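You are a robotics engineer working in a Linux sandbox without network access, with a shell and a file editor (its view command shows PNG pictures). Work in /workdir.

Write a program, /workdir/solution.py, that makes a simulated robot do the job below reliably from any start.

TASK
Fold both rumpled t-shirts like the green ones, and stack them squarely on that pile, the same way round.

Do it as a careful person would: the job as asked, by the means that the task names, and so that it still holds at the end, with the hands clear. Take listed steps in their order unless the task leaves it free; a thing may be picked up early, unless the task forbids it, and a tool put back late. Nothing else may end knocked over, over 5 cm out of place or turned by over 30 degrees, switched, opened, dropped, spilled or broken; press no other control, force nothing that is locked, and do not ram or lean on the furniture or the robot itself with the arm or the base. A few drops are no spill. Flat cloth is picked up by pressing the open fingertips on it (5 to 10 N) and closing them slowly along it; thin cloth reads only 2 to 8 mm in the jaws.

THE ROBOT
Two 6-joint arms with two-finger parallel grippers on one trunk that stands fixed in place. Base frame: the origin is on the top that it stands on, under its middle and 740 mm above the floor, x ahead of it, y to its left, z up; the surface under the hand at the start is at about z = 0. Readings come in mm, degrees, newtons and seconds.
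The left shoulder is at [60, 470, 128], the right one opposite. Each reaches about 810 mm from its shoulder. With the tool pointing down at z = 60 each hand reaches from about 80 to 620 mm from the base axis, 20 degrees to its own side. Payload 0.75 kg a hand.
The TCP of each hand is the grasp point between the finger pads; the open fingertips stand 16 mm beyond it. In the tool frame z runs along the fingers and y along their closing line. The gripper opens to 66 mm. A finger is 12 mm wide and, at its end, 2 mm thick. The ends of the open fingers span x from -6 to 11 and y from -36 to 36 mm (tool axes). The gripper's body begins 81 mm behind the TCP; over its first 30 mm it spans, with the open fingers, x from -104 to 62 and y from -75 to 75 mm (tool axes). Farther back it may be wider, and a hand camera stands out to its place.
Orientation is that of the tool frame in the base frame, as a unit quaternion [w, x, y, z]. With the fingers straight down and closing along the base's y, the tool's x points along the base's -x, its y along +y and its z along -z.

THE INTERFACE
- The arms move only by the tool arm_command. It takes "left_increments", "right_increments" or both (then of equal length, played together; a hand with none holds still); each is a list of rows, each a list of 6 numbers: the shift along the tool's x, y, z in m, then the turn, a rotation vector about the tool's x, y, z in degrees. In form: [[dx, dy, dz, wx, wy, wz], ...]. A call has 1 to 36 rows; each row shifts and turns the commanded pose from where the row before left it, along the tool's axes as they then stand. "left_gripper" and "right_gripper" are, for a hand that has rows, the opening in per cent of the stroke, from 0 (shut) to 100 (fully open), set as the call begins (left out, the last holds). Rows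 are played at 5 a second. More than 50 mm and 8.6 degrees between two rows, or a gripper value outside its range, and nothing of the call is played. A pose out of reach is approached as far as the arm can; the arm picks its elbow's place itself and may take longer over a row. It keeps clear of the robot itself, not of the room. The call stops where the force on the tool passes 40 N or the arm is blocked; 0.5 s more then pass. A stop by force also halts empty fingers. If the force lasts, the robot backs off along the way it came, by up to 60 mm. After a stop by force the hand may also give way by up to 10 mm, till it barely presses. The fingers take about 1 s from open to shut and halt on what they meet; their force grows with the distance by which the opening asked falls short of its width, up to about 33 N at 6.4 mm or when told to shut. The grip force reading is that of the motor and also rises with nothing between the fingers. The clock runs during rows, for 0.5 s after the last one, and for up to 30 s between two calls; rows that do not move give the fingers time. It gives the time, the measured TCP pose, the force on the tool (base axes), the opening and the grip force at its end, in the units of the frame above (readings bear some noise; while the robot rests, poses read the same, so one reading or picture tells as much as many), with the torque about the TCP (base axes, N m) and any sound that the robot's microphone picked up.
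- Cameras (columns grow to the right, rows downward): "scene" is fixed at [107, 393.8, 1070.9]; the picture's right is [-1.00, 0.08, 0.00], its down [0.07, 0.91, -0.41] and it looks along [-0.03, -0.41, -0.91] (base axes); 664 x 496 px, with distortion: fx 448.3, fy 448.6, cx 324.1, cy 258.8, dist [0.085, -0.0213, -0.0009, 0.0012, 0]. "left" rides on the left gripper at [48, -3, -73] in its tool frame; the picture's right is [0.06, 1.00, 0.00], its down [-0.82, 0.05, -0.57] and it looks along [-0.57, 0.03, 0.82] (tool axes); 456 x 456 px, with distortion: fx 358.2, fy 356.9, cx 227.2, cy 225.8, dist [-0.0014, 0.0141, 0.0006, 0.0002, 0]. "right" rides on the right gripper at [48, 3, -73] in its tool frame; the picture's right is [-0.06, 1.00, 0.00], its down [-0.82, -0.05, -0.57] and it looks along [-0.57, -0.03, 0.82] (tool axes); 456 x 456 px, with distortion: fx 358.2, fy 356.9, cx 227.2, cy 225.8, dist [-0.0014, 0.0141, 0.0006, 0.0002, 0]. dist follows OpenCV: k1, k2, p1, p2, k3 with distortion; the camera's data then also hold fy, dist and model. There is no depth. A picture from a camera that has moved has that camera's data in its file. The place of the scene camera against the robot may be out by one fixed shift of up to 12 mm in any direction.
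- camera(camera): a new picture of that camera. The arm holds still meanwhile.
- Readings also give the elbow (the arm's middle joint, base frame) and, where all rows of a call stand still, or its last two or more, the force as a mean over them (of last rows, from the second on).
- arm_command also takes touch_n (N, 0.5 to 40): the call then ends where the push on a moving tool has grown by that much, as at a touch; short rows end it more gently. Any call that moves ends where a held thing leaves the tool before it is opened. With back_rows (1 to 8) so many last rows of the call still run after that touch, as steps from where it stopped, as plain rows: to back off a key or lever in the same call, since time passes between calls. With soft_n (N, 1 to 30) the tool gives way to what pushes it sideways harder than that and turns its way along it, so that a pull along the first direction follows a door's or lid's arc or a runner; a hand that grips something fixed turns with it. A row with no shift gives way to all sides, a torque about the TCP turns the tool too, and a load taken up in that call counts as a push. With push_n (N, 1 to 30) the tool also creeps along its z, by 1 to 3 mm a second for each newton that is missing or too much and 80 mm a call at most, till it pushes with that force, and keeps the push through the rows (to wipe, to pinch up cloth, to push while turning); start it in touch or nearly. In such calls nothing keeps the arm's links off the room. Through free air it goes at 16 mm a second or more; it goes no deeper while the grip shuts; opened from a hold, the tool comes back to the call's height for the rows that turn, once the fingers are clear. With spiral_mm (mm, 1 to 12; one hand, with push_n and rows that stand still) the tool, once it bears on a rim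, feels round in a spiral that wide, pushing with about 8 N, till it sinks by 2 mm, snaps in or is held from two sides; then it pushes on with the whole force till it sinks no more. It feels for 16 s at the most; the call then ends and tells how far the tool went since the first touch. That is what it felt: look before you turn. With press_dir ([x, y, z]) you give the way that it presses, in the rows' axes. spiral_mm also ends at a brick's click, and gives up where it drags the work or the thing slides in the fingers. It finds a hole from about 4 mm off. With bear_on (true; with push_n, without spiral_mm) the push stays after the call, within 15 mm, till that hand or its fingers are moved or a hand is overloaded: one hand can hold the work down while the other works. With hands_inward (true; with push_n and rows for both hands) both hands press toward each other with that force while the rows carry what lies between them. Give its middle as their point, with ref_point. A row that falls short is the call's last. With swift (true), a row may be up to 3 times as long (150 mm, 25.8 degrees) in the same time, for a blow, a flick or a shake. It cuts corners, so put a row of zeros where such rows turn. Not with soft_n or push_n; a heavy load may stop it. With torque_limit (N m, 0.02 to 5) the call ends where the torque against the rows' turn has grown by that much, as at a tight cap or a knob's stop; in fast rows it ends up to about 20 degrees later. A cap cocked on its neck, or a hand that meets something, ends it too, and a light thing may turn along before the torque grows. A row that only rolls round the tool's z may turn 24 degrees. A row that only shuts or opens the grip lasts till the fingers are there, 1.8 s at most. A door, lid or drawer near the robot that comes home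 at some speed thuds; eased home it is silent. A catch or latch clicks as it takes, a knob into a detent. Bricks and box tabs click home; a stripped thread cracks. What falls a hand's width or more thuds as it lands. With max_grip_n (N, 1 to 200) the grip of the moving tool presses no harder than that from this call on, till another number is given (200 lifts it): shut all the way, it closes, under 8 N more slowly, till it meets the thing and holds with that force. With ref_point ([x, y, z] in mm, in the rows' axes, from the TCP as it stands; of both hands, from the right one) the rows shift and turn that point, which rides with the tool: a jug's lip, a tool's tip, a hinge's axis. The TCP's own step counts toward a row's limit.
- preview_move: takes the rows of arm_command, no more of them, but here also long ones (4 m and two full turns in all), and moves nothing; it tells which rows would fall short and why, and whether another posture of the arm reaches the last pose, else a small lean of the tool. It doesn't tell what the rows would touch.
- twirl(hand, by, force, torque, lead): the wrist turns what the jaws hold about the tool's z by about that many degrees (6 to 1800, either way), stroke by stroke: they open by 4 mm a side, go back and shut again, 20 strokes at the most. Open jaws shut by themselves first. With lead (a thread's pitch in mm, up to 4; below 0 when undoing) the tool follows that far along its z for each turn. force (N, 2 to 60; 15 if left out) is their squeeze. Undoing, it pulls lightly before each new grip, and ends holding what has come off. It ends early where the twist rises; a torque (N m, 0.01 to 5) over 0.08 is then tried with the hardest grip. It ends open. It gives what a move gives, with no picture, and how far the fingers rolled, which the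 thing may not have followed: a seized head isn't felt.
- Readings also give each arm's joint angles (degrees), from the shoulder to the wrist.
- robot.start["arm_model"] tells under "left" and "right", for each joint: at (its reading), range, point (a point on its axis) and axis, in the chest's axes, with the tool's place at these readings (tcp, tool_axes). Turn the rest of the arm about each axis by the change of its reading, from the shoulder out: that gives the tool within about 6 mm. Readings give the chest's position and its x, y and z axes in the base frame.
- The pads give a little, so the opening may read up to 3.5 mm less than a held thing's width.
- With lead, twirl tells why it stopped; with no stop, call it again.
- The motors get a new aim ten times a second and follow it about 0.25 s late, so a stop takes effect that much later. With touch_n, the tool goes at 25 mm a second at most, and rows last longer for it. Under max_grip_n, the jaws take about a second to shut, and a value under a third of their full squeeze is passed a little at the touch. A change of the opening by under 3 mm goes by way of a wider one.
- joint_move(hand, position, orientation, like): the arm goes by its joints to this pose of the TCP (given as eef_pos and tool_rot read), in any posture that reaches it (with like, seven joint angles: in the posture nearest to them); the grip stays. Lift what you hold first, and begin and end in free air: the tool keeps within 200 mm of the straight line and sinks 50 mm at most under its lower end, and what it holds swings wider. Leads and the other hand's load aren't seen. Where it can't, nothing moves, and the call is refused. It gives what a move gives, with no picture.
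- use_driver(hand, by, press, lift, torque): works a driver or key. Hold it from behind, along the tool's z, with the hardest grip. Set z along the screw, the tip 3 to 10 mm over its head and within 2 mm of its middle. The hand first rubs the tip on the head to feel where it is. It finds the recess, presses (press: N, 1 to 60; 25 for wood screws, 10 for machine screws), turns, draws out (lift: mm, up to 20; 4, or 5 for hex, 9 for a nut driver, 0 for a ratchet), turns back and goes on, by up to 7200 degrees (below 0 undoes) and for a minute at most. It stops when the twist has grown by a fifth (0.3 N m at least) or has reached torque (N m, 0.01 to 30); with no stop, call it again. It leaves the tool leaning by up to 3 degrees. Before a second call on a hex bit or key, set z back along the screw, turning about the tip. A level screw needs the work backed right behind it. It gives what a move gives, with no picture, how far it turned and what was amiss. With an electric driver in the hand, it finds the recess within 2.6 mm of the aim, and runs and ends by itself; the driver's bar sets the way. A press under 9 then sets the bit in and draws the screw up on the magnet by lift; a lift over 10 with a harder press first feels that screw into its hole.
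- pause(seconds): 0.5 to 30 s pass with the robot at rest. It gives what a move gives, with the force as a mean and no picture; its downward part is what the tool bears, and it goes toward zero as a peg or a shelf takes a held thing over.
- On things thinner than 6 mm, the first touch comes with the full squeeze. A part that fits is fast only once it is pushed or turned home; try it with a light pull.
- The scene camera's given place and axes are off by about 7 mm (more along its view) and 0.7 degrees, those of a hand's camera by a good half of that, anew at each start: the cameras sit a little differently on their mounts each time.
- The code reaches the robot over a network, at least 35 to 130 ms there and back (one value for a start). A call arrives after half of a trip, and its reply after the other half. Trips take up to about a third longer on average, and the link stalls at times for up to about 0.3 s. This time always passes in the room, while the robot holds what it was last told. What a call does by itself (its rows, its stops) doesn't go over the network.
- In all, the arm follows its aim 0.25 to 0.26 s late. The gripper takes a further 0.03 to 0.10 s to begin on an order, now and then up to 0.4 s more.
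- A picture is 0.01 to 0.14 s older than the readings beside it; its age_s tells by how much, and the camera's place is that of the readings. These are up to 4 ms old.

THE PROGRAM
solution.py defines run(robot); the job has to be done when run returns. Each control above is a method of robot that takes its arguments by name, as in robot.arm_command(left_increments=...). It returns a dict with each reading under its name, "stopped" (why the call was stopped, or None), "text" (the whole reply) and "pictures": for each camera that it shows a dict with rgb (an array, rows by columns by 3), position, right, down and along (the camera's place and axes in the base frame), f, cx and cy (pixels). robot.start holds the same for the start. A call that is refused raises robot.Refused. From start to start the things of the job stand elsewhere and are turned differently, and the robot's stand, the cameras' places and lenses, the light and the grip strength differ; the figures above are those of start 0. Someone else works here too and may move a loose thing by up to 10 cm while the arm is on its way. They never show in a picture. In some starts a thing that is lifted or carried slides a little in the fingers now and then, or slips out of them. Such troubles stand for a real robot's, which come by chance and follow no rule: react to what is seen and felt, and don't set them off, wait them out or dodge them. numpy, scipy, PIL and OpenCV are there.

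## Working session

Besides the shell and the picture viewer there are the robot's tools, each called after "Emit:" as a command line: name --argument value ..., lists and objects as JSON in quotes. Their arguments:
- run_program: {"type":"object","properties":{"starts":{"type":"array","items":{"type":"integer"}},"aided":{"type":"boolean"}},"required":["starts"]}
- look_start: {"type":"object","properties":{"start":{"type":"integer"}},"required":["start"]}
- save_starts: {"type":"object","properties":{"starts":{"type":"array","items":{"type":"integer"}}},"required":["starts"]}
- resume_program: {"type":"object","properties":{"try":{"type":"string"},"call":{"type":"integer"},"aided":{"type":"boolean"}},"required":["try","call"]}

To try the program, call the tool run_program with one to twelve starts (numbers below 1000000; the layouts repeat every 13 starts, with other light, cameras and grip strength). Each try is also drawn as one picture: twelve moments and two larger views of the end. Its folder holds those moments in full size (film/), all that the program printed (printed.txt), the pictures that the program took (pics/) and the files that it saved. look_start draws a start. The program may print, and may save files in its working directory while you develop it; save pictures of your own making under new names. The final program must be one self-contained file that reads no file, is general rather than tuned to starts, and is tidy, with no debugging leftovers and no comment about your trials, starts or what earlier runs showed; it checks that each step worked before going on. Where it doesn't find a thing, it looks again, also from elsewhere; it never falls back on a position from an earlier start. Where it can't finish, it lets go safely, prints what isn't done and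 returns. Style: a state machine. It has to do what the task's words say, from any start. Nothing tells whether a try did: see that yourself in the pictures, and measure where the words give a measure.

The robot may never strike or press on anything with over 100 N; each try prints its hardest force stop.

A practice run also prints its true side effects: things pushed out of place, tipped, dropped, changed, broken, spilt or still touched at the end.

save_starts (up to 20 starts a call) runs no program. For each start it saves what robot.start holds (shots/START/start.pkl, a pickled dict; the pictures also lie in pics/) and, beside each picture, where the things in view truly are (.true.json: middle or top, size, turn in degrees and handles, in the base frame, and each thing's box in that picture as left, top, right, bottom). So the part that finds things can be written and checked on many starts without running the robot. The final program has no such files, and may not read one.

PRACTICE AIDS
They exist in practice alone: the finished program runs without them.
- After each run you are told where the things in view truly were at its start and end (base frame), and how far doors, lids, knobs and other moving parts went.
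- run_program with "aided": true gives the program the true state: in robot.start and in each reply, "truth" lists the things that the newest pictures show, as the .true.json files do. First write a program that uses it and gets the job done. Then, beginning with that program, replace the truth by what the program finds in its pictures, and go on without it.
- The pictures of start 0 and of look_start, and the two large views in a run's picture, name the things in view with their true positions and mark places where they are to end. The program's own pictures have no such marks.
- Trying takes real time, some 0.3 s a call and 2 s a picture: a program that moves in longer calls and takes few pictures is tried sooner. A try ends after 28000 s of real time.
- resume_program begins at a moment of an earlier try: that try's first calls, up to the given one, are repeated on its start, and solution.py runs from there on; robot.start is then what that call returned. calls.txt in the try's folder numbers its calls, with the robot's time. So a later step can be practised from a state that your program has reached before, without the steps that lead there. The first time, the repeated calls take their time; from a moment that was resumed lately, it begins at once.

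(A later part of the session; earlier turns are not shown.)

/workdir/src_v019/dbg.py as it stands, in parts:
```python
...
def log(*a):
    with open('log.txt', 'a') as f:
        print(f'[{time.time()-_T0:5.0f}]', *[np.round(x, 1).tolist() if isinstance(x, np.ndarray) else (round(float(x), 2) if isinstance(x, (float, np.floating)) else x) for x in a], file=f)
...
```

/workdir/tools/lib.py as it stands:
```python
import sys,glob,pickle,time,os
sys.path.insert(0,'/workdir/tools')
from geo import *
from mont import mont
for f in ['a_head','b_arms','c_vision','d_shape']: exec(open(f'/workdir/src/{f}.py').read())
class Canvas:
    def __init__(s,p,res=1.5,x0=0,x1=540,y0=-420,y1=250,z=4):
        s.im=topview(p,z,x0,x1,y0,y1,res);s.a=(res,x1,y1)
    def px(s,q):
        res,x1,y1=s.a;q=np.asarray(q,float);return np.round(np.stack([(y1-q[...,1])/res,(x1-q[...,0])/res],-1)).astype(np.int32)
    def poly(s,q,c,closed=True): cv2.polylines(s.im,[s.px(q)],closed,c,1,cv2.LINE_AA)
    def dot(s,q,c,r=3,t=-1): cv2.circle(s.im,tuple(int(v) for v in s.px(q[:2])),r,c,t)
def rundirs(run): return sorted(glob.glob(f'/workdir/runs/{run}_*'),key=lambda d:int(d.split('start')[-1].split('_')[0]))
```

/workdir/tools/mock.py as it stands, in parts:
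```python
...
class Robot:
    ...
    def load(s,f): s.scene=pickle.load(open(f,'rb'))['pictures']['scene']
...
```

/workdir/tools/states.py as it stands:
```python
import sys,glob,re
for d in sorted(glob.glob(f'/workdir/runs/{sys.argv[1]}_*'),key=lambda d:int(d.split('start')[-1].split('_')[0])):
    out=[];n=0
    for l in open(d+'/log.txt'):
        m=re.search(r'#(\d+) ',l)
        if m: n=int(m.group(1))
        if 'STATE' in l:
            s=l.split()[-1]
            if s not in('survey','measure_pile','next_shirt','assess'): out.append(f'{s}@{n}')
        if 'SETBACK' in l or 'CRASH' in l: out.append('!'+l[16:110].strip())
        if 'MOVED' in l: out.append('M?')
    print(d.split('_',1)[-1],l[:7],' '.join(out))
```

Emit:
run_program --starts '[48,49,50,51,52,53,54,55,56,57,58,59]' --aided true

```text
start 48: the program ran to its end; ended at 904 s after 500 calls; force stops 2, the hardest at 40 N; side effects: none; picture: runs/019_start48/film.png
truly, at the start (base frame, mm): yellow t-shirt middle [324.0, -480.0, 22.0], its own corners (two of the hem, then the upper outer ends) [[358.0, -464.0, 6.0], [376.0, -477.0, 2.0], [310.0, -425.0, 3.0], [390.0, -536.0, 1.0]], the middle of its top edge [279.0, -492.0, 4.0], 25% lying open; blue t-shirt middle [92.0, 243.0, 22.0], its own corners (two of the hem, then the upper outer ends) [[178.0, 228.0, 2.0], [119.0, 323.0, 1.0], [58.0, 324.0, 1.0], [174.0, 154.0, 1.0]], the middle of its top edge [33.0, 260.0, 2.0], 26% lying open; folded green t-shirt middle [350.0, 294.0, 30.0], turned 91.0 degrees; folded green t-shirt middle [344.0, 288.0, 10.0], turned 89.0 degrees; red plug middle [292.0, -699.0, 7.0], turned 0.0 degrees; grey plug middle [433.0, -706.0, 6.0], turned 0.0 degrees
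truly, at the end (base frame, mm): yellow t-shirt middle [324.0, -480.0, 22.0], its own corners (two of the hem, then the upper outer ends) [[358.0, -464.0, 6.0], [376.0, -477.0, 2.0], [310.0, -425.0, 3.0], [390.0, -536.0, 1.0]], the middle of its top edge [279.0, -492.0, 4.0], 25% lying open; blue t-shirt middle [244.0, -87.0, 5.0], its own corners (two of the hem, then the upper outer ends) [[426.0, 75.0, 2.0], [444.0, -212.0, 2.0], [175.0, -246.0, 16.0], [112.0, 86.0, 11.0]], the middle of its top edge [204.0, -95.0, 11.0], 77% lying open; folded green t-shirt middle [349.0, 295.0, 30.0], turned 91.0 degrees; folded green t-shirt middle [343.0, 290.0, 10.0], turned 88.0 degrees; grey plug middle [433.0, -706.0, 6.0], turned 0.0 degrees; red plug middle [292.0, -699.0, 7.0], turned 0.0 degrees; blue plug middle [386.0, -731.0, 7.0], turned 0.0 degrees; black plug middle [339.0, -741.0, 6.0], turned 0.0 degrees
Not done: only 0 of the 2 shirts folded and stacked.

start 49: the program ran to its end; ended at 912 s after 588 calls; force stops 0; side effects: none; picture: runs/019_start49/film.png
truly, at the start (base frame, mm): yellow t-shirt middle [341.0, -380.0, 22.0], its own corners (two of the hem, then the upper outer ends) [[376.0, -366.0, 6.0], [393.0, -380.0, 2.0], [330.0, -325.0, 3.0], [403.0, -441.0, 1.0]], the middle of its top edge [296.0, -389.0, 4.0], 25% lying open; blue t-shirt middle [36.0, 263.0, 22.0], its own corners (two of the hem, then the upper outer ends) [[119.0, 289.0, 2.0], [22.0, 347.0, 1.0], [-32.0, 320.0, 1.0], [149.0, 222.0, 1.0]], the middle of its top edge [-25.0, 252.0, 2.0], 25% lying open; folded green t-shirt middle [350.0, 294.0, 30.0], turned 91.0 degrees; folded green t-shirt middle [344.0, 288.0, 10.0], turned 89.0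 degrees; red plug middle [292.0, -699.0, 7.0], turned 0.0 degrees
truly, at the end (base frame, mm): yellow t-shirt middle [240.0, -69.0, 6.0], its own corners (two of the hem, then the upper outer ends) [[172.0, 177.0, 2.0], [337.0, -18.0, 16.0], [213.0, -250.0, 27.0], [417.0, 9.0, 10.0]], the middle of its top edge [305.0, -199.0, 2.0], 60% lying open; blue t-shirt middle [347.0, 298.0, 58.0], its own corners (two of the hem, then the upper outer ends) [[267.0, 264.0, 49.0], [268.0, 320.0, 50.0], [345.0, 349.0, 59.0], [341.0, 291.0, 46.0]], the middle of its top edge [259.0, 307.0, 42.0], 26% lying open; folded green t-shirt middle [348.0, 295.0, 30.0], turned 92.0 degrees; folded green t-shirt middle [342.0, 290.0, 10.0], turned 89.0 degrees; red plug middle [292.0, -699.0, 7.0], turned 0.0 degrees
Not done: only 1 of the 2 shirts folded and stacked.

start 50: the program ran to its end; ended at 830 s after 485 calls; force stops 2, the hardest at 48 N; side effects: none; picture: runs/019_start50/film.png
truly, at the start (base frame, mm): yellow t-shirt middle [297.0, -391.0, 22.0], its own corners (two of the hem, then the upper outer ends) [[320.0, -361.0, 6.0], [342.0, -365.0, 2.0], [259.0, -349.0, 3.0], [382.0, -411.0, 1.0]], the middle of its top edge [263.0, -423.0, 4.0], 25% lying open; blue t-shirt middle [40.0, 232.0, 22.0], its own corners (two of the hem, then the upper outer ends) [[125.0, 253.0, 2.0], [32.0, 316.0, 1.0], [-24.0, 292.0, 1.0], [151.0, 184.0, 1.0]], the middle of its top edge [-20.0, 224.0, 2.0], 26% lying open; folded green t-shirt middle [350.0, 294.0, 30.0], turned 91.0 degrees; folded green t-shirt middle [344.0, 288.0, 10.0], turned 89.0 degrees; red plug middle [292.0, -699.0, 7.0], turned 0.0 degrees
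truly, at the end (base frame, mm): yellow t-shirt middle [364.0, -465.0, 20.0], its own corners (two of the hem, then the upper outer ends) [[382.0, -439.0, 11.0], [398.0, -440.0, 2.0], [267.0, -383.0, 1.0], [446.0, -468.0, 1.0]], the middle of its top edge [319.0, -498.0, 5.0], 27% lying open; blue t-shirt middle [287.0, -45.0, 4.0], its own corners (two of the hem, then the upper outer ends) [[78.0, 84.0, 14.0], [91.0, -188.0, 7.0], [394.0, -190.0, 20.0], [374.0, 103.0, 23.0]], the middle of its top edge [466.0, -37.0, 2.0], 91% lying open; folded green t-shirt middle [349.0, 295.0, 30.0], turned 91.0 degrees; folded green t-shirt middle [343.0, 289.0, 10.0], turned 88.0 degrees; grey plug middle [433.0, -706.0, 6.0], turned 0.0 degrees; red plug middle [292.0, -699.0, 7.0], turned 0.0 degrees; blue plug middle [386.0, -731.0, 7.0], turned 0.0 degrees; black plug middle [339.0, -741.0, 6.0], turned 0.0 degrees
Not done: only 0 of the 2 shirts folded and stacked.
Not done: a shirt would not lie flat.

start 51: the program ran to its end; ended at 638 s after 455 calls; force stops 0; side effects: none; picture: runs/019_start51/film.png
truly, at the start (base frame, mm): yellow t-shirt middle [340.0, -459.0, 22.0], its own corners (two of the hem, then the upper outer ends) [[366.0, -432.0, 6.0], [387.0, -437.0, 2.0], [306.0, -414.0, 3.0], [422.0, -487.0, 1.0]], the middle of its top edge [303.0, -487.0, 4.0], 25% lying open; blue t-shirt middle [26.0, 257.0, 22.0], its own corners (two of the hem, then the upper outer ends) [[108.0, 283.0, 2.0], [12.0, 340.0, 1.0], [-42.0, 313.0, 1.0], [139.0, 216.0, 1.0]], the middle of its top edge [-35.0, 245.0, 2.0], 26% lying open; folded green t-shirt middle [350.0, 294.0, 30.0], turned 91.0 degrees; folded green t-shirt middle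 [344.0, 289.0, 10.0], turned 89.0 degrees; grey plug middle [433.0, -705.0, 6.0], turned 0.0 degrees
truly, at the end (base frame, mm): yellow t-shirt middle [358.0, 318.0, 83.0], its own corners (two of the hem, then the upper outer ends) [[287.0, 283.0, 67.0], [287.0, 347.0, 78.0], [352.0, 403.0, 80.0], [388.0, 268.0, 85.0]], the middle of its top edge [267.0, 311.0, 51.0], 26% lying open; blue t-shirt middle [348.0, 304.0, 54.0], its own corners (two of the hem, then the upper outer ends) [[269.0, 260.0, 48.0], [269.0, 333.0, 48.0], [367.0, 362.0, 55.0], [339.0, 315.0, 52.0]], the middle of its top edge [254.0, 302.0, 42.0], 27% lying open; folded green t-shirt middle [349.0, 295.0, 30.0], turned 92.0 degrees; folded green t-shirt middle [342.0, 289.0, 10.0], turned 89.0 degrees

start 52: the program ran to its end; ended at 638 s after 450 calls; force stops 0; side effects: none; picture: runs/019_start52/film.png
truly, at the start (base frame, mm): yellow t-shirt middle [265.0, -373.0, 22.0], its own corners (two of the hem, then the upper outer ends) [[300.0, -359.0, 6.0], [317.0, -372.0, 2.0], [253.0, -318.0, 3.0], [328.0, -432.0, 1.0]], the middle of its top edge [220.0, -383.0, 4.0], 25% lying open; blue t-shirt middle [33.0, 242.0, 22.0], its own corners (two of the hem, then the upper outer ends) [[116.0, 265.0, 2.0], [22.0, 325.0, 1.0], [-33.0, 300.0, 1.0], [144.0, 197.0, 1.0]], the middle of its top edge [-28.0, 232.0, 2.0], 25% lying open; folded green t-shirt middle [350.0, 294.0, 30.0], turned 91.0 degrees; folded green t-shirt middle [344.0, 289.0, 10.0], turned 89.0 degrees; red plug middle [292.0, -698.0, 7.0], turned 0.0 degrees; grey plug middle [433.0, -705.0, 6.0], turned 0.0 degrees; blue plug middle [386.0, -730.0, 7.0], turned 0.0 degrees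; black plug middle [339.0, -740.0, 6.0], turned 0.0 degrees
truly, at the end (base frame, mm): yellow t-shirt middle [354.0, 278.0, 79.0], its own corners (two of the hem, then the upper outer ends) [[275.0, 241.0, 68.0], [292.0, 327.0, 68.0], [334.0, 284.0, 66.0], [373.0, 288.0, 74.0]], the middle of its top edge [265.0, 268.0, 45.0], 29% lying open; blue t-shirt middle [351.0, 279.0, 53.0], its own corners (two of the hem, then the upper outer ends) [[283.0, 237.0, 48.0], [288.0, 325.0, 49.0], [318.0, 260.0, 46.0], [359.0, 265.0, 61.0]], the middle of its top edge [250.0, 277.0, 42.0], 30% lying open; folded green t-shirt middle [342.0, 290.0, 10.0], turned 88.0 degrees; grey plug middle [433.0, -705.0, 6.0], turned 0.0 degrees; red plug middle [292.0, -698.0, 7.0], turned 0.0 degrees; blue plug middle [386.0, -730.0, 7.0], turned 0.0 degrees; black plug middle [339.0, -740.0, 6.0], turned 0.0 degrees

start 53: the program ran to its end; ended at 626 s after 455 calls; force stops 1, the hardest at 40 N; side effects: none; picture: runs/019_start53/film.png
truly, at the start (base frame, mm): yellow t-shirt middle [287.0, -356.0, 22.0], its own corners (two of the hem, then the upper outer ends) [[317.0, -332.0, 6.0], [337.0, -341.0, 2.0], [261.0, -305.0, 3.0], [363.0, -396.0, 1.0]], the middle of its top edge [246.0, -377.0, 4.0], 25% lying open; blue t-shirt middle [74.0, 215.0, 22.0], its own corners (two of the hem, then the upper outer ends) [[157.0, 189.0, 2.0], [110.0, 291.0, 1.0], [51.0, 300.0, 1.0], [143.0, 116.0, 1.0]], the middle of its top edge [18.0, 240.0, 2.0], 26% lying open; folded green t-shirt middle [350.0, 294.0, 30.0], turned 91.0 degrees; folded green t-shirt middle [344.0, 288.0, 10.0], turned 89.0 degrees
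truly, at the end (base frame, mm): yellow t-shirt middle [376.0, 319.0, 85.0], its own corners (two of the hem, then the upper outer ends) [[328.0, 337.0, 61.0], [319.0, 346.0, 67.0], [321.0, 331.0, 89.0], [421.0, 279.0, 84.0]], the middle of its top edge [281.0, 284.0, 51.0], 26% lying open; blue t-shirt middle [357.0, 299.0, 54.0], its own corners (two of the hem, then the upper outer ends) [[262.0, 267.0, 51.0], [278.0, 346.0, 52.0], [326.0, 385.0, 55.0], [401.0, 282.0, 45.0]], the middle of its top edge [266.0, 278.0, 50.0], 27% lying open; folded green t-shirt middle [349.0, 295.0, 30.0], turned 92.0 degrees; folded green t-shirt middle [343.0, 289.0, 10.0], turned 89.0 degrees

start 54: the program ran to its end; ended at 872 s after 489 calls; force stops 0; side effects: none; picture: runs/019_start54/film.png
truly, at the start (base frame, mm): yellow t-shirt middle [377.0, -374.0, 22.0], its own corners (two of the hem, then the upper outer ends) [[408.0, -353.0, 6.0], [428.0, -363.0, 2.0], [355.0, -322.0, 3.0], [451.0, -420.0, 1.0]], the middle of its top edge [335.0, -393.0, 4.0], 25% lying open; blue t-shirt middle [82.0, 243.0, 22.0], its own corners (two of the hem, then the upper outer ends) [[167.0, 226.0, 2.0], [110.0, 322.0, 1.0], [49.0, 324.0, 1.0], [163.0, 153.0, 1.0]], the middle of its top edge [24.0, 261.0, 2.0], 25% lying open; folded green t-shirt middle [350.0, 294.0, 30.0], turned 91.0 degrees; folded green t-shirt middle [344.0, 288.0, 10.0], turned 89.0 degrees; red plug middle [292.0, -699.0, 7.0], turned 0.0 degrees
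truly, at the end (base frame, mm): yellow t-shirt middle [373.0, -470.0, 21.0], its own corners (two of the hem, then the upper outer ends) [[405.0, -451.0, 6.0], [422.0, -458.0, 2.0], [336.0, -366.0, 1.0], [451.0, -501.0, 1.0]], the middle of its top edge [324.0, -475.0, 4.0], 25% lying open; blue t-shirt middle [273.0, -46.0, 4.0], its own corners (two of the hem, then the upper outer ends) [[120.0, 126.0, 12.0], [120.0, -159.0, 15.0], [373.0, -164.0, 17.0], [389.0, 159.0, 5.0]], the middle of its top edge [443.0, -74.0, 2.0], 87% lying open; folded green t-shirt middle [348.0, 295.0, 30.0], turned 92.0 degrees; folded green t-shirt middle [342.0, 290.0, 10.0], turned 89.0 degrees; grey plug middle [433.0, -706.0, 6.0], turned 0.0 degrees; red plug middle [292.0, -699.0, 7.0], turned 0.0 degrees; blue plug middle [386.0, -731.0, 7.0], turned 0.0 degrees
Not done: only 0 of the 2 shirts folded and stacked.
Not done: a shirt would not lie flat.

start 55: the program ran to its end; ended at 815 s after 548 calls; force stops 0; side effects: none; picture: runs/019_start55/film.png
truly, at the start (base frame, mm): yellow t-shirt middle [385.0, -447.0, 22.0], its own corners (two of the hem, then the upper outer ends) [[417.0, -427.0, 6.0], [436.0, -437.0, 2.0], [364.0, -395.0, 3.0], [458.0, -494.0, 1.0]], the middle of its top edge [342.0, -465.0, 4.0], 25% lying open; blue t-shirt middle [88.0, 241.0, 22.0], its own corners (two of the hem, then the upper outer ends) [[175.0, 244.0, 2.0], [97.0, 325.0, 1.0], [38.0, 314.0, 1.0], [186.0, 171.0, 1.0]], the middle of its top edge [27.0, 246.0, 2.0], 25% lying open; folded green t-shirt middle [350.0, 294.0, 30.0], turned 91.0 degrees; folded green t-shirt middle [344.0, 288.0, 10.0], turned 89.0 degrees; grey plug middle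 [433.0, -706.0, 6.0], turned 0.0 degrees
truly, at the end (base frame, mm): yellow t-shirt middle [345.0, 290.0, 80.0], its own corners (two of the hem, then the upper outer ends) [[254.0, 216.0, 55.0], [257.0, 353.0, 72.0], [373.0, 304.0, 67.0], [353.0, 246.0, 77.0]], the middle of its top edge [255.0, 308.0, 56.0], 29% lying open; blue t-shirt middle [346.0, 284.0, 53.0], its own corners (two of the hem, then the upper outer ends) [[275.0, 248.0, 47.0], [287.0, 320.0, 48.0], [332.0, 331.0, 49.0], [338.0, 240.0, 58.0]], the middle of its top edge [249.0, 282.0, 42.0], 27% lying open; folded green t-shirt middle [348.0, 295.0, 30.0], turned 91.0 degrees; red plug middle [292.0, -699.0, 7.0], turned 0.0 degrees; black plug middle [339.0, -741.0, 6.0], turned 0.0 degrees

start 56: the program ran to its end; ended at 823 s after 492 calls; force stops 0; side effects: none; picture: runs/019_start56/film.png
truly, at the start (base frame, mm): yellow t-shirt middle [330.0, -370.0, 22.0], its own corners (two of the hem, then the upper outer ends) [[353.0, -340.0, 6.0], [375.0, -343.0, 2.0], [292.0, -329.0, 3.0], [415.0, -389.0, 1.0]], the middle of its top edge [296.0, -402.0, 4.0], 25% lying open; blue t-shirt middle [41.0, 238.0, 22.0], its own corners (two of the hem, then the upper outer ends) [[127.0, 253.0, 2.0], [38.0, 322.0, 1.0], [-19.0, 302.0, 1.0], [149.0, 183.0, 1.0]], the middle of its top edge [-20.0, 234.0, 2.0], 25% lying open; folded green t-shirt middle [350.0, 294.0, 30.0], turned 91.0 degrees; folded green t-shirt middle [344.0, 288.0, 10.0], turned 89.0 degrees; red plug middle [292.0, -699.0, 7.0], turned 0.0 degrees
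truly, at the end (base frame, mm): yellow t-shirt middle [355.0, -467.0, 21.0], its own corners (two of the hem, then the upper outer ends) [[373.0, -441.0, 11.0], [392.0, -441.0, 2.0], [313.0, -416.0, 1.0], [432.0, -460.0, 1.0]], the middle of its top edge [312.0, -498.0, 5.0], 24% lying open; blue t-shirt middle [256.0, -61.0, 5.0], its own corners (two of the hem, then the upper outer ends) [[432.0, 97.0, 4.0], [447.0, -197.0, 4.0], [160.0, -288.0, 4.0], [164.0, 159.0, 5.0]], the middle of its top edge [247.0, -66.0, 6.0], 77% lying open; folded green t-shirt middle [349.0, 294.0, 30.0], turned 91.0 degrees; folded green t-shirt middle [343.0, 289.0, 10.0], turned 88.0 degrees; grey plug middle [433.0, -706.0, 6.0], turned 0.0 degrees; red plug middle [292.0, -699.0, 7.0], turned 0.0 degrees; blue plug middle [386.0, -731.0, 7.0], turned 0.0 degrees; black plug middle [339.0, -741.0, 6.0], turned 0.0 degrees
Not done: only 0 of the 2 shirts folded and stacked.
Not done: a shirt would not lie flat.

start 57: the program ran to its end; ended at 925 s after 600 calls; force stops 0; side effects: none; picture: runs/019_start57/film.png
truly, at the start (base frame, mm): yellow t-shirt middle [312.0, -364.0, 22.0], its own corners (two of the hem, then the upper outer ends) [[346.0, -347.0, 6.0], [364.0, -359.0, 2.0], [296.0, -310.0, 3.0], [380.0, -418.0, 1.0]], the middle of its top edge [268.0, -378.0, 4.0], 25% lying open; blue t-shirt middle [85.0, 235.0, 22.0], its own corners (two of the hem, then the upper outer ends) [[172.0, 228.0, 2.0], [104.0, 318.0, 1.0], [44.0, 313.0, 1.0], [175.0, 154.0, 1.0]], the middle of its top edge [25.0, 248.0, 2.0], 25% lying open; folded green t-shirt middle [350.0, 294.0, 30.0], turned 91.0 degrees; folded green t-shirt middle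 [344.0, 289.0, 10.0], turned 89.0 degrees; red plug middle [292.0, -698.0, 7.0], turned 0.0 degrees; grey plug middle [433.0, -705.0, 6.0], turned 0.0 degrees; blue plug middle [386.0, -730.0, 7.0], turned 0.0 degrees
truly, at the end (base frame, mm): yellow t-shirt middle [277.0, -43.0, 5.0], its own corners (two of the hem, then the upper outer ends) [[106.0, 105.0, 23.0], [116.0, -173.0, 13.0], [391.0, -153.0, 12.0], [374.0, 103.0, 23.0]], the middle of its top edge [451.0, -52.0, 2.0], 85% lying open; blue t-shirt middle [357.0, 301.0, 56.0], its own corners (two of the hem, then the upper outer ends) [[267.0, 265.0, 54.0], [260.0, 328.0, 49.0], [389.0, 318.0, 45.0], [361.0, 290.0, 71.0]], the middle of its top edge [268.0, 291.0, 48.0], 26% lying open; folded green t-shirt middle [347.0, 292.0, 30.0], turned 92.0 degrees; folded green t-shirt middle [341.0, 287.0, 10.0], turned 89.0 degrees; grey plug middle [433.0, -705.0, 6.0], turned 0.0 degrees; red plug middle [292.0, -698.0, 7.0], turned 0.0 degrees; blue plug middle [386.0, -730.0, 7.0], turned 0.0 degrees; black plug middle [339.0, -740.0, 6.0], turned 0.0 degrees
Not done: only 1 of the 2 shirts folded and stacked.

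start 58: the program ran to its end; ended at 804 s after 548 calls; force stops 0; side effects: none; picture: runs/019_start58/film.png
truly, at the start (base frame, mm): yellow t-shirt middle [303.0, -458.0, 22.0], its own corners (two of the hem, then the upper outer ends) [[337.0, -441.0, 6.0], [355.0, -454.0, 2.0], [289.0, -403.0, 3.0], [369.0, -514.0, 1.0]], the middle of its top edge [258.0, -470.0, 4.0], 25% lying open; blue t-shirt middle [86.0, 204.0, 22.0], its own corners (two of the hem, then the upper outer ends) [[170.0, 183.0, 2.0], [118.0, 282.0, 1.0], [58.0, 287.0, 1.0], [161.0, 109.0, 1.0]], the middle of its top edge [29.0, 226.0, 2.0], 26% lying open; folded green t-shirt middle [350.0, 294.0, 30.0], turned 91.0 degrees; folded green t-shirt middle [344.0, 288.0, 10.0], turned 89.0 degrees; red plug middle [292.0, -699.0, 7.0], turned 0.0 degrees; blue plug middle [386.0, -731.0, 7.0], turned 0.0 degrees
truly, at the end (base frame, mm): yellow t-shirt middle [376.0, 279.0, 82.0], its own corners (two of the hem, then the upper outer ends) [[371.0, 263.0, 71.0], [347.0, 235.0, 65.0], [299.0, 350.0, 65.0], [420.0, 247.0, 84.0]], the middle of its top edge [280.0, 279.0, 49.0], 28% lying open; blue t-shirt middle [358.0, 284.0, 52.0], its own corners (two of the hem, then the upper outer ends) [[296.0, 237.0, 50.0], [281.0, 356.0, 47.0], [348.0, 266.0, 51.0], [362.0, 222.0, 51.0]], the middle of its top edge [261.0, 279.0, 42.0], 31% lying open; folded green t-shirt middle [348.0, 295.0, 30.0], turned 91.0 degrees; folded green t-shirt middle [342.0, 289.0, 10.0], turned 88.0 degrees; grey plug middle [433.0, -706.0, 6.0], turned 0.0 degrees; red plug middle [292.0, -699.0, 7.0], turned 0.0 degrees; blue plug middle [386.0, -731.0, 7.0], turned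 0.0 degrees; black plug middle [339.0, -741.0, 6.0], turned 0.0 degrees

start 59: the program ran to its end; ended at 931 s after 579 calls; force stops 1, the hardest at 44 N; side effects: none; picture: runs/019_start59/film.png
truly, at the start (base frame, mm): yellow t-shirt middle [319.0, -372.0, 22.0], its own corners (two of the hem, then the upper outer ends) [[351.0, -351.0, 6.0], [370.0, -361.0, 2.0], [297.0, -320.0, 3.0], [393.0, -418.0, 1.0]], the middle of its top edge [277.0, -391.0, 4.0], 25% lying open; blue t-shirt middle [73.0, 216.0, 22.0], its own corners (two of the hem, then the upper outer ends) [[157.0, 193.0, 2.0], [106.0, 293.0, 1.0], [46.0, 300.0, 1.0], [147.0, 120.0, 1.0]], the middle of its top edge [16.0, 239.0, 2.0], 26% lying open; folded green t-shirt middle [350.0, 294.0, 30.0], turned 91.0 degrees; folded green t-shirt middle [344.0, 289.0, 10.0], turned 89.0 degrees; red plug middle [292.0, -698.0, 7.0], turned 0.0 degrees; black plug middle [339.0, -740.0, 6.0], turned 0.0 degrees
truly, at the end (base frame, mm): yellow t-shirt middle [243.0, -15.0, 7.0], its own corners (two of the hem, then the upper outer ends) [[188.0, -240.0, 4.0], [360.0, -102.0, 12.0], [259.0, 180.0, 4.0], [413.0, -38.0, 7.0]], the middle of its top edge [249.0, 134.0, 2.0], 58% lying open; blue t-shirt middle [381.0, 276.0, 57.0], its own corners (two of the hem, then the upper outer ends) [[338.0, 247.0, 42.0], [352.0, 237.0, 42.0], [369.0, 339.0, 45.0], [397.0, 307.0, 49.0]], the middle of its top edge [274.0, 270.0, 42.0], 30% lying open; folded green t-shirt middle [349.0, 295.0, 30.0], turned 91.0 degrees; folded green t-shirt middle [343.0, 289.0, 10.0], turned 88.0 degrees; grey plug middle [433.0, -705.0, 6.0], turned 0.0 degrees; red plug middle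 [292.0, -698.0, 7.0], turned 0.0 degrees; blue plug middle [386.0, -730.0, 7.0], turned 0.0 degrees; black plug middle [339.0, -740.0, 6.0], turned 0.0 degrees
Not done: only 1 of the 2 shirts folded and stacked.
```

```bash
cd /workdir; python3 tools/states.py 019 | cut -c1-900; for s in 54 56; do grep -h "STATE\|\] open?\|\] spread hold\|SETB" runs/019_start$s/log.txt | cut -c9-200 | grep -v "STATE assess" | head -40 | sed "s/^/$s /"; done
```

```text
start48 [ 5523] make_room@16 unfurl@19 open_out@53 open_out@69 spread@85 open_out@85 spread@101 open_out@101 spread@117 open_out@117 unfurl@117 open_out@139 !Blocked('stopped in row 3 (left hand): the force on the tool passed its limit at 40 N (the rea recover@144 open_out@149 unfurl@149 open_out@182 spread@199 open_out@199 spread@215 open_out@215 spread@231 open_out@231 spread@247 open_out@247 unfurl@247 open_out@270 open_out@286 spread@302 open_out@302 !Missed('a hand caught no cloth') recover@311 spread@316 open_out@316 unfurl@316 open_out@349 open_out@365 spread@382 open_out@382 spread@398 open_out@398 spread@414 open_out@414 unfurl@414 open_out@436 open_out@452 spread@468 open_out@468 spread@484 open_out@484 finish@498
start49 [ 5768] make_room@14 make_room@25 unfurl@28 open_out@72 open_out@89 open_out@105 open_out@121 spread@137 fold_side@156 fold_side@173 swing_strip@191 fold_in_half@202 aim_at_pile@221 stack@227 check_stack@258 unfurl@269 unfurl@309 open_out@343 open_out@359 spread@375 open_out@394 open_out@410 spread@426 fold_side@445 fold_side@462 swing_strip@480 fold_in_half@491 aim_at_pile@510 stack@516 check_stack@547 make_room@552 unfurl@554 finish@586
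start50 [ 5416] make_room@16 make_room@27 unfurl@30 open_out@74 open_out@90 spread@107 open_out@107 spread@123 open_out@123 spread@139 open_out@139 unfurl@139 open_out@163 open_out@179 spread@195 open_out@195 spread@211 open_out@211 spread@227 open_out@227 unfurl@227 open_out@250 open_out@266 spread@282 open_out@282 spread@299 open_out@299 spread@315 open_out@315 unfurl@315 open_out@339 open_out@355 spread@371 open_out@371 spread@387 open_out@387 spread@403 open_out@403 unfurl@403 open_out@436 open_out@452 spread@468 open_out@468 finish@484
start51 [ 4739] make_room@16 unfurl@19 unfurl@57 !Missed('the shirt has been moved') recover@59 open_out@68 unfurl@68 open_out@101 open_out@117 spread@133 fold_side@152 fold_side@169 swing_strip@187 fold_in_half@198 aim_at_pile@218 stack@224 check_stack@255 make_room@258 unfurl@262 open_out@296 open_out@312 spread@328 fold_side@347 fold_side@364 swing_strip@382 fold_in_half@393 aim_at_pile@413 stack@419 check_stack@450 finish@453
start52 [ 4632] make_room@14 make_room@25 unfurl@28 open_out@72 open_out@88 open_out@104 spread@120 fold_side@139 fold_side@156 swing_strip@175 fold_in_half@185 aim_at_pile@204 stack@210 check_stack@241 make_room@246 unfurl@248 open_out@292 open_out@308 spread@324 fold_side@343 fold_side@360 swing_strip@378 fold_in_half@388 aim_at_pile@407 stack@413 check_stack@445 finish@448
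start53 [ 4243] make_room@16 make_room@27 unfurl@30 open_out@64 open_out@80 spread@96 open_out@115 spread@132 fold_side@151 fold_side@168 swing_strip@186 fold_in_half@197 aim_at_pile@216 stack@222 check_stack@253 make_room@256 unfurl@258 open_out@292 spread@309 fold_side@328 fold_side@345 swing_strip@363 fold_in_half@373 !Missed('a hand caught no cloth') recover@386 fold_in_half@389 aim_at_pile@409 stack@415 check_stack@448 finish@453
start54 [ 5578] make_room@14 make_room@25 unfurl@28 open_out@62 !Missed('a hand caught no cloth') recover@72 open_out@77 unfurl@77 open_out@100 open_out@116 spread@132 open_out@132 spread@148 open_out@148 spread@164 open_out@164 unfurl@164 open_out@186 open_out@202 spread@218 open_out@218 spread@234 open_out@234 spread@250 open_out@250 unfurl@250 open_out@272 spread@288 open_out@288 spread@304 open_out@304 spread@320 open_out@320 spread@336 open_out@336 unfurl@336 open_out@358 open_out@375 spread@391 open_out@391 spread@407 open_out@407 spread@423 open_out@423 unfurl@423 open_out@456 open_out@472 finish@488
start55 [ 5593] make_room@15 unfurl@18 open_out@63 open_out@79 spread@95 fold_side@114 fold_side@131 swing_strip@149 fold_in_half@159 aim_at_pile@178 stack@184 check_stack@215 make_room@220 unfurl@222 open_out@256 open_out@272 spread@288 open_out@307 open_out@323 open_out@339 unfurl@339 open_out@373 open_out@389 open_out@406 spread@422 fold_side@441 fold_side@458 swing_strip@476 fold_in_half@487 aim_at_pile@506 stack@512 check_stack@543 finish@546
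start56 [ 5370] make_room@14 make_room@25 unfurl@28 open_out@62 open_out@79 spread@95 open_out@95 open_out@111 spread@127 open_out@127 unfurl@127 open_out@160 spread@176 open_out@176 spread@192 open_out@192 spread@208 open_out@208 spread@224 open_out@224 unfurl@224 open_out@246 unfurl@246 open_out@280 spread@296 open_out@296 spread@312 open_out@312 spread@328 open_out@328 spread@344 open_out@344 unfurl@344 open_out@366 unfurl@366 open_out@389 spread@405 open_out@405 spread@421 open_out@421 spread@437 open_out@437 spread@453 open_out@453 unfurl@453 open_out@475 finish@491
start57 [ 6104] make_room@16 make_room@27 unfurl@30 open_out@64 spread@81 open_out@81 !Setback('the cloth slipped from the left hand') recover@90 unfurl@97 open_out@119 spread@135 fold_side@154 fold_side@171 swing_strip@189 fold_in_half@200 aim_at_pile@219 stack@225 check_stack@256 make_room@259 unfurl@261 open_out@294 open_out@310 spread@327 open_out@327 spread@343 open_out@343 spread@359 open_out@359 unfurl@359 open_out@392 open_out@409 spread@425 open_out@425 spread@441 open_out@441 spread@457 open_out@457 unfurl@457 open_out@479 open_out@496 spread@512 open_out@512 spread@528 open_out@528 spread@544 open_out@544 unfurl@544 open_out@566 open_out@583 finish@598
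start58 [ 5332] make_room@16 unfurl@19 open_out@52 spread@69 fold_side@88 fold_side@105 swing_strip@123 fold_in_half@134 aim_at_pile@153 stack@159 check_stack@190 make_room@193 unfurl@195 open_out@229 open_out@246 !Missed('a hand caught no cloth') recover@255 open_out@260 unfurl@260 open_out@293 open_out@309 spread@325 open_out@325 open_out@341 open_out@357 unfurl@357 open_out@390 open_out@406 spread@422 fold_side@441 fold_side@458 swing_strip@476 fold_in_half@487 aim_at_pile@506 stack@512 check_stack@543 finish@546
start59 [ 5884] make_room@16 make_room@27 make_room@38 unfurl@41 open_out@74 open_out@91 spread@107 open_out@107 spread@123 open_out@123 spread@139 open_out@139 unfurl@139 open_out@173 spread@189 open_out@189 spread@205 open_out@205 spread@222 open_out@222 spread@239 open_out@239 unfurl@239 open_out@274 spread@290 open_out@290 spread@307 open_out@307 spread@324 open_out@324 spread@341 open_out@341 unfurl@341 open_out@363 spread@379 open_out@379 !Blocked('stopped in row 14 (right hand): the force on the tool passed its limit at 44 N (the r recover@380 spread@385 open_out@385 open_out@401 spread@418 fold_side@437 fold_side@454 swing_strip@472 fold_in_half@483 aim_at_pile@503 stack@509 check_stack@541 make_room@544 unfurl@546 finish@577
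54 STATE survey
54 STATE measure_pile
54 STATE next_shirt
54 STATE make_room
54 STATE make_room
54 STATE unfurl
54 open? 0.61 [359.3, -193.2] 101.21 print 3464.0 collar 104.59 widths [292.2, 263.2, 235.7] lengths [390.8, 300.3] sleeves [46.8, -15.4]
54 STATE open_out
54 SETBACK Missed('a hand caught no cloth')
54 STATE recover
54 open? 0.61 [354.4, -192.5] 99.42 print 3376.0 collar 101.87 widths [292.3, 264.4, 235.4] lengths [386.7, 300.8] sleeves [40.7, -12.8]
54 STATE open_out
54 STATE unfurl
54 open? 0.62 [344.6, -197.2] 98.04 print 4200.0 collar 103.68 widths [281.7, 258.8, 238.2] lengths [403.5, 311.6] sleeves [35.7, -12.2]
54 STATE open_out
54 open? 0.71 [467.7, -69.8] 174.7 print 1204.0 collar -5.11 widths [292.6, 291.2, 291.3] lengths [274.1, 272.6] sleeves [87.4, 56.6]
54 STATE open_out
54 open? 0.85 [114.8, -44.9] -4.0 print 3900.0 collar 33.3 widths [274.6, 280.9, 289.1] lengths [366.5, 366.0] sleeves [38.6, 17.4]
54 STATE spread
54 STATE open_out
54 open? 0.9 [99.7, -19.9] -3.12 print 3840.0 collar 39.9 widths [282.2, 282.5, 286.3] lengths [384.9, 390.6] sleeves [41.1, 15.5]
54 STATE spread
54 STATE open_out
54 open? 0.93 [98.1, 2.6] -4.68 print 4168.0 collar 35.82 widths [283.0, 289.3, 293.1] lengths [389.9, 390.6] sleeves [45.3, 39.4]
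54 STATE spread
54 STATE open_out
54 STATE unfurl
54 open? 0.57 [341.5, 83.1] -110.39 print 4148.0 collar 194.31 widths [273.4, 243.7, 216.0] lengths [303.2, 385.1] sleeves [-17.9, 33.9]
54 STATE open_out
54 open? 0.76 [449.9, -41.4] -174.42 print 0.0 collar -9.38 widths [289.7, 291.7, 293.5] lengths [300.7, 292.8] sleeves [74.4, 78.0]
54 STATE open_out
54 open? 0.84 [105.9, -50.8] -4.21 print 4200.0 collar 40.74 widths [278.6, 284.7, 308.8] lengths [362.5, 357.8] sleeves [40.4, 27.8]
54 STATE spread
54 STATE open_out
54 open? 0.83 [116.4, -44.8] -2.86 print 4060.0 collar 38.36 widths [270.7, 278.7, 324.5] lengths [362.5, 368.9] sleeves [68.3, 24.5]
54 STATE spread
54 STATE open_out
54 open? 0.83 [119.1, -27.8] -1.25 print 4020.0 collar 38.41 widths [278.2, 280.1, 326.1] lengths [369.9, 366.5] sleeves [75.2, 33.9]
54 STATE spread
54 STATE open_out
56 STATE survey
56 STATE measure_pile
56 STATE next_shirt
56 STATE make_room
56 STATE make_room
56 STATE unfurl
56 open? 0.56 [484.6, -45.0] -176.04 print 820.0 collar -2.59 widths [102.0, 218.4, 317.0] lengths [155.5, 119.5] sleeves [78.5, 84.8]
56 STATE open_out
56 open? 0.71 [431.9, -86.5] 175.62 print 864.0 collar -5.8 widths [294.8, 291.3, 281.3] lengths [260.7, 281.4] sleeves [82.0, 79.0]
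56 STATE open_out
56 open? 0.84 [93.7, -91.1] 2.95 print 4116.0 collar 35.87 widths [288.5, 288.3, 328.5] lengths [350.5, 354.3] sleeves [37.5, 59.7]
56 STATE spread
56 STATE open_out
56 open? 0.76 [450.4, -45.2] 175.31 print 0.0 collar -0.72 widths [291.5, 293.0, 291.5] lengths [295.7, 304.4] sleeves [57.9, 45.1]
56 STATE open_out
56 open? 0.87 [106.1, -47.0] 0.38 print 4112.0 collar 28.53 widths [276.0, 288.0, 304.0] lengths [357.5, 360.6] sleeves [47.2, 53.0]
56 STATE spread
56 STATE open_out
56 STATE unfurl
56 open? 0.6 [447.5, -103.5] 170.54 print 0.0 collar -17.09 widths [284.4, 280.1, 322.6] lengths [228.5, 261.4] sleeves [57.3, 71.0]
56 STATE open_out
56 open? 0.95 [95.3, -88.1] 7.64 print 4208.0 collar 34.69 widths [286.3, 290.5, 293.0] lengths [391.0, 386.0] sleeves [38.8, 87.1]
56 STATE spread
56 STATE open_out
56 open? 0.93 [98.5, -79.3] 2.44 print 4180.0 collar 35.3 widths [292.4, 292.5, 294.4] lengths [391.1, 391.7] sleeves [38.5, 54.4]
56 STATE spread
56 STATE open_out
56 open? 0.93 [120.0, -66.2] -1.26 print 4124.0 collar 36.37 widths [282.2, 288.1, 292.2] lengths [385.9, 390.3] sleeves [38.9, 49.0]
56 STATE spread
56 STATE open_out
56 open? 0.91 [116.6, -67.9] 0.57 print 4108.0 collar 36.76 widths [276.1, 282.1, 288.1] lengths [381.2, 384.8] sleeves [38.9, 49.2]
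56 STATE spread
56 STATE open_out
56 STATE unfurl
56 open? 0.62 [360.5, -210.9] 104.4 print 3992.0 collar 108.17 widths [288.7, 261.9, 236.3] lengths [404.6, 304.6] sleeves [42.8, -15.7]
56 STATE open_out
56 STATE unfurl
56 open? 0.64 [464.1, -89.6] 172.73 print 2396.0 collar -21.77 widths [296.4, 292.5, 312.6] lengths [243.3, 258.5] sleeves [57.8, 74.3]
56 STATE open_out
56 open? 0.85 [109.5, -50.9] -1.22 print 4216.0 collar 26.29 widths [288.2, 288.2, 346.1] lengths [353.6, 350.5] sleeves [43.0, 77.3]
```

```bash
cd /workdir; cat > tools/stk2.py <<'E'
import pickle,glob,re,sys,numpy as np
for d in sorted(glob.glob(f'/workdir/runs/{sys.argv[1]}_*')):
    pics=[]
    for l in open(d+'/log.txt'):
        m=re.search(r'#(\d+) pic (\w+)',l)
        if m: pics.append((int(m[1]),m[2]))
        if '] aim' in l or '] half' in l: print('     ',l[8:].strip()[:100])
        if '] stacked' in l or '] packet' in l:
            n,c=pics[-1];t=pickle.load(open(f'{d}/rec/{n:03d}_{c}.pkl','rb')).get('truth',[])
            print(d[-7:],n,l[8:].strip())
            t=[x for x in t if 'corners' in x and (x['centre'][1]>200 and x['centre'][2]>30 if 'stacked' in l else abs(x['centre'][1])<200)]
            if not t: continue
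            x=max(t,key=lambda x:x['centre'][2]);a=np.radians(float(re.findall(r'-?\d+\.?\d*',l[8:])[2])) if 'packet' in l else np.pi
            R=np.array([[np.cos(a),np.sin(a)],[-np.sin(a),np.cos(a)]]);o=np.array(x['centre'][:2])
            f=lambda p:np.r_[(R@(np.array(p[:2])-o)).round(),p[2]].astype(int).tolist()
            print('         TRUE',x['name'][:6],np.round(x['centre']).astype(int).tolist(),'top',x['top_z'],'hem',f(x['own_corners'][0]),f(x['own_corners'][1]),'neck',f(x['neck']),'open',x['lies_open'])
E
python3 tools/stk2.py 019; COLS=5 python3 tools/pk.py 019 check_stack '[-1]' 320
```

```text
      half -189.03 199.98 22.72 drawn 158.97 3.49 {'left': [164.0, 62.0], 'right': [146.0, -68.0]}
      aim left [-3.4, -7.6] [-5.4, -11.6] 1.0 [268.6, 394.8, 75.7, -1.3, 0.9, -0.1]
      aim right [-3.4, -7.6] [-5.4, -25.6] 0.99 [265.0, 205.4, 61.2, -1.2, 41.1, -1.2]
start49 229 packet [278.3, -92.3] -169.1 [192.5, 198.2] 9.93 0.96 None
         TRUE blue t [276, -101, 14] top 39.0 hem [76, 18, 12] [85, -60, 10] neck [104, -22, 8] open 0.31
start49 261 stacked [1.3, 3.7] 0.76 [181.3, 204.7] 15.38 0.96 [[-4.4, 14.7], [2.6, 23.8]] is not the size of the green ones
         TRUE blue t [363, 299, 57] top 89.0 hem [49, -25, 48] [82, -53, 53] neck [98, -24, 42] open 0.31
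      half -192.1 203.07 20.0 drawn 160.72 5.31 {'left': [162.0, 68.0], 'right': [148.0, -68.0]}
      aim left [-5.4, -11.6] [-5.4, -11.6] 1.0 [274.8, 395.0, 71.0, -1.4, 1.0, 0.2]
      aim right [-5.4, -25.6] [-3.4, -25.6] 0.99 [269.0, 195.7, 59.2, -0.7, 36.7, -1.4]
start49 518 packet [281.3, -81.3] -165.62 [184.5, 172.2] 6.48 0.99 None
         TRUE blue t [275, -92, 15] top 38.0 hem [87, 27, 16] [82, -19, 12] neck [95, -10, 10] open 0.27
start49 552 stacked [11.8, -2.3] -0.42 [177.5, 181.6] 12.9 0.98 [[-16.6, 7.4], [11.1, 3.9]] None
         TRUE blue t [347, 298, 58] top 86.0 hem [80, 34, 49] [79, -22, 50] neck [88, -9, 42] open 0.26
      half -189.01 197.22 20.86 drawn 153.8 -7.36 {'left': [161.0, 58.0], 'right': [153.0, -58.0]}
      aim left [5.5, -21.0] [5.5, -23.0] 1.0 [262.9, 399.9, 76.4, 2.6, 1.0, 0.4]
      aim right [5.5, -21.0] [3.5, -33.0] 0.99 [274.3, 217.5, 56.9, 2.8, 43.7, -1.3]
start51 226 packet [256.2, -103.9] -156.07 [182.5, 170.3] 8.47 0.97 None
         TRUE blue t [265, -111, 15] top 40.0 hem [86, 49, 13] [85, -29, 11] neck [92, -14, 8] open 0.27
start51 258 stacked [7.1, -4.1] 3.29 [177.5, 178.5] 13.15 0.97 [[-10.4, 11.9], [10.1, 4.5]] None
         TRUE blue t [349, 304, 57] top 81.0 hem [80, 44, 48] [79, -30, 50] neck [91, 0, 42] open 0.26
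      half -187.86 197.86 21.38 drawn 156.86 -3.54 {'left': [156.0, 58.0], 'right': [158.0, -56.0]}
      aim left [5.5, -23.0] [9.5, -17.0] 0.99 [256.2, 396.9, 103.5, 4.4, 0.4, 0.4]
      aim right [3.5, -33.0] [9.5, -15.0] 1.0 [269.7, 204.3, 85.5, 4.7, 41.7, -1.2]
start51 421 packet [249.7, -105.7] -157.58 [189.8, 170.2] 8.06 0.97 None
         TRUE yellow [263, -112, 14] top 36.0 hem [80, 40, 13] [70, -38, 9] neck [102, 7, 2] open 0.28
start51 453 stacked [-0.7, -16.5] 2.62 [181.7, 165.1] 16.15 0.96 [[-1.1, 19.4], [7.1, -17.2]] None
         TRUE yellow [358, 318, 83] top 111.0 hem [71, 35, 67] [71, -29, 78] neck [91, 7, 51] open 0.26
      half -186.4 197.15 28.0 drawn 163.22 0.86 {'left': [151.0, 69.0], 'right': [145.0, -69.0]}
      aim left [1.9, 9.3] [5.9, 5.3] 1.0 [256.0, 380.4, 77.0, 3.1, 0.5, 0.4]
      aim right [1.9, 9.3] [-0.1, 11.3] 0.99 [270.2, 191.1, 58.7, 3.7, 36.0, -1.5]
start52 212 packet [283.9, -98.5] -163.32 [192.9, 180.7] 13.11 0.98 None
         TRUE blue t [287, -101, 13] top 37.0 hem [74, 45, 10] [64, -46, 9] neck [101, 2, 2] open 0.31
start52 246 stacked [7.5, 11.1] -0.17 [189.9, 185.8] 13.41 0.98 [[-6.1, -4.0], [11.9, 19.1]] None
         TRUE blue t [352, 279, 56] top 82.0 hem [67, 41, 50] [63, -46, 50] neck [100, 2, 42] open 0.29
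      half -185.84 197.0 28.0 drawn 159.4 -7.91 {'left': [149.0, 67.0], 'right': [151.0, -69.0]}
      aim left [5.9, 5.3] [9.9, 7.3] 0.99 [263.7, 366.0, 105.2, 3.2, -3.5, 0.0]
      aim right [-0.1, 11.3] [3.9, 17.3] 0.99 [267.0, 186.1, 91.4, 3.5, 37.5, -1.2]
start52 415 packet [280.6, -106.1] -160.83 [191.2, 187.7] 14.31 0.97 None
         TRUE yellow [287, -109, 14] top 36.0 hem [84, 42, 17] [69, -56, 9] neck [103, 6, 2] open 0.31
start52 448 stacked [2.9, 11.2] -0.81 [180.0, 191.0] 11.9 0.96 [[-5.8, -1.0], [4.5, 21.5]] None
         TRUE yellow [354, 278, 79] top 107.0 hem [79, 37, 68] [62, -49, 68] neck [89, 10, 45] open 0.29
      half -189.75 203.78 20.0 drawn 162.09 9.38 {'left': [154.0, 66.0], 'right': [163.0, -65.0]}
      aim left [3.8, -5.4] [1.8, -11.4] 0.99 [270.6, 397.7, 77.9, -0.7, 0.7, 0.1]
      aim right [3.8, -5.4] [-0.2, -17.4] 0.99 [271.1, 209.4, 59.2, -1.0, 41.4, -1.4]
start53 224 packet [271.0, -107.9] -156.74 [181.7, 177.3] 6.83 0.98 None
         TRUE blue t [273, -89, 16] top 52.0 hem [100, 29, 13] [79, -57, 12] neck [91, 13, 10] open 0.27
start53 256 stacked [-0.1, -0.4] 5.03 [181.1, 180.5] 12.28 0.97 [[-0.4, 10.6], [0.5, 10.1]] None
         TRUE blue t [358, 299, 57] top 89.0 hem [96, 32, 52] [80, -47, 52] neck [91, 22, 51] open 0.27
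      half -191.76 200.78 20.0 drawn 160.02 8.98 {'left': [152.0, 64.0], 'right': [155.0, -66.0]}
      aim left [1.8, -11.4] [3.8, -5.4] 0.99 [264.9, 392.2, 102.2, 1.7, 0.5, 0.6]
      aim right [-0.2, -17.4] [7.8, -5.4] 0.98 [263.7, 198.7, 88.7, 1.7, 39.2, -1.2]
start53 417 packet [293.9, -108.8] -159.43 [189.8, 174.6] 10.32 0.97 None
         TRUE yellow [295, -93, 15] top 44.0 hem [76, 26, 15] [68, -36, 8] neck [96, 11, 8] open 0.27
start53 453 stacked [-13.9, -8.6] 15.83 [183.1, 175.0] 10.47 0.95 [[22.2, 21.6], [1.2, -8.1]] None
         TRUE yellow [376, 319, 85] top 116.0 hem [48, -18, 61] [57, -27, 67] neck [95, 35, 51] open 0.26
      half -188.36 200.48 25.3 drawn 159.05 4.83 {'left': [155.0, 67.0], 'right': [149.0, -67.0]}
      aim left [6.4, 6.3] [6.4, -1.7] 1.0 [267.5, 388.6, 73.1, -0.1, 1.0, 0.2]
      aim right [6.4, 6.3] [14.4, -9.7] 0.99 [266.6, 201.7, 55.6, -0.4, 38.4, -1.1]
start55 186 packet [265.2, -91.0] -164.73 [189.7, 176.4] 8.65 0.98 None
         TRUE blue t [272, -94, 15] top 44.0 hem [76, 38, 15] [69, -33, 8] neck [98, 10, 3] open 0.29
start55 220 stacked [8.4, 7.5] -4.51 [185.5, 175.9] 12.7 0.97 [[-6.3, -4.7], [9.1, 13.4]] None
         TRUE blue t [346, 284, 56] top 85.0 hem [71, 36, 48] [59, -36, 49] neck [93, 3, 42] open 0.27
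      half -187.84 198.22 28.0 drawn 162.42 -9.53 {'left': [164.0, 67.0], 'right': [148.0, -67.0]}
      aim left [6.4, -1.7] [6.4, 0.3] 0.99 [265.9, 382.3, 98.8, -2.4, 0.5, 0.2]
      aim right [14.4, -9.7] [14.4, -5.7] 0.99 [265.5, 189.1, 83.7, -2.2, 36.2, -1.2]
start55 514 packet [278.3, -100.2] -160.85 [184.1, 193.5] 7.13 0.98 None
         TRUE yellow [288, -101, 15] top 48.0 hem [102, 77, 21] [94, -55, 15] neck [97, -13, 6] open 0.3
start55 546 stacked [9.9, 2.7] -6.2 [177.8, 198.5] 16.37 0.97 [[-10.2, 14.6], [8.4, 18.1]] None
         TRUE yellow [345, 290, 80] top 115.0 hem [91, 74, 55] [88, -63, 72] neck [90, -18, 56] open 0.29
      half -191.82 202.79 20.0 drawn 148.06 -19.59 {'left': [163.0, 61.0], 'right': [160.0, -60.0]}
      aim left [-9.4, -21.5] [-17.4, -21.5] 1.0 [270.6, 397.9, 74.5, -0.9, 0.9, 0.4]
      aim right [-9.4, -21.5] [-19.4, -31.5] 0.99 [278.2, 214.7, 60.0, -0.6, 43.6, -1.0]
start57 227 packet [287.7, -140.3] -168.83 [189.0, 173.4] 4.77 0.99 None
         TRUE blue t [286, -127, 15] top 43.0 hem [95, 20, 15] [97, -34, 10] neck [92, 3, 10] open 0.27
start57 259 stacked [2.7, -1.5] 3.46 [178.0, 178.1] 8.07 0.98 [[-7.5, 9.7], [1.9, 7.1]] None
         TRUE blue t [357, 301, 56] top 83.0 hem [90, 36, 54] [97, -27, 49] neck [89, 10, 48] open 0.26
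      half -186.34 193.19 28.0 drawn 169.25 9.97 {'left': [143.0, 71.0], 'right': [150.0, -71.0]}
      aim left [-4.1, 1.1] [-0.1, 3.1] 1.0 [266.3, 375.3, 74.4, 3.7, 0.6, 0.3]
      aim right [-4.1, 1.1] [-8.1, 3.1] 0.99 [276.2, 191.3, 59.3, 3.7, 36.5, -1.2]
start58 161 packet [256.4, -77.4] -163.36 [183.2, 195.4] 7.78 0.97 None
         TRUE blue t [286, -84, 13] top 36.0 hem [72, 44, 13] [76, -73, 7] neck [99, 2, 3] open 0.31
start58 193 stacked [-1.6, 6.0] 1.2 [185.6, 198.7] 10.0 0.97 [[1.0, 9.9], [0.1, 20.8]] None
         TRUE blue t [359, 284, 54] top 79.0 hem [63, 47, 50] [78, -72, 49] neck [97, 5, 42] open 0.3
      half -190.08 199.54 23.89 drawn 163.98 -2.56 {'left': [147.0, 74.0], 'right': [156.0, -74.0]}
      aim left [-0.1, 3.1] [3.9, 7.1] 0.99 [265.4, 373.8, 102.8, 4.4, 0.4, 0.5]
      aim right [-8.1, 3.1] [1.9, 11.1] 0.98 [274.3, 190.1, 83.7, 4.4, 37.8, -1.4]
start58 514 packet [257.7, -98.1] -160.72 [185.8, 192.7] 5.77 0.97 None
         TRUE yellow [284, -93, 14] top 38.0 hem [87, 24, 12] [70, -35, 10] neck [97, 8, 14] open 0.29
start58 546 stacked [-12.2, 7.6] -3.63 [185.6, 187.8] 13.8 0.94 [[13.7, 5.3], [-10.0, 22.8]] None
         TRUE yellow [376, 279, 82] top 124.0 hem [5, 16, 71] [29, 44, 65] neck [96, 0, 49] open 0.28
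      half -191.72 199.97 20.07 drawn 158.23 13.31 {'left': [151.0, 74.0], 'right': [151.0, -73.0]}
      aim left [-3.2, 6.7] [0.8, 8.7] 1.0 [269.4, 378.2, 76.4, 2.4, 0.7, 0.3]
      aim right [-3.2, 6.7] [-7.2, 14.7] 0.99 [278.6, 190.4, 64.2, 2.2, 36.3, -1.8]
start59 511 packet [276.4, -68.3] -163.75 [185.8, 185.8] 6.6 0.97 None
         TRUE blue t [280, -81, 14] top 35.0 hem [96, 34, 16] [51, -28, 12] neck [93, 10, 10] open 0.28
start59 544 stacked [-11.3, 7.3] -0.26 [193.6, 191.3] 15.89 0.96 [[17.8, 4.0], [-2.4, 21.8]] None
         TRUE blue t [381, 276, 57] top 94.0 hem [43, 29, 42] [29, 39, 42] neck [107, 6, 42] open 0.3
```

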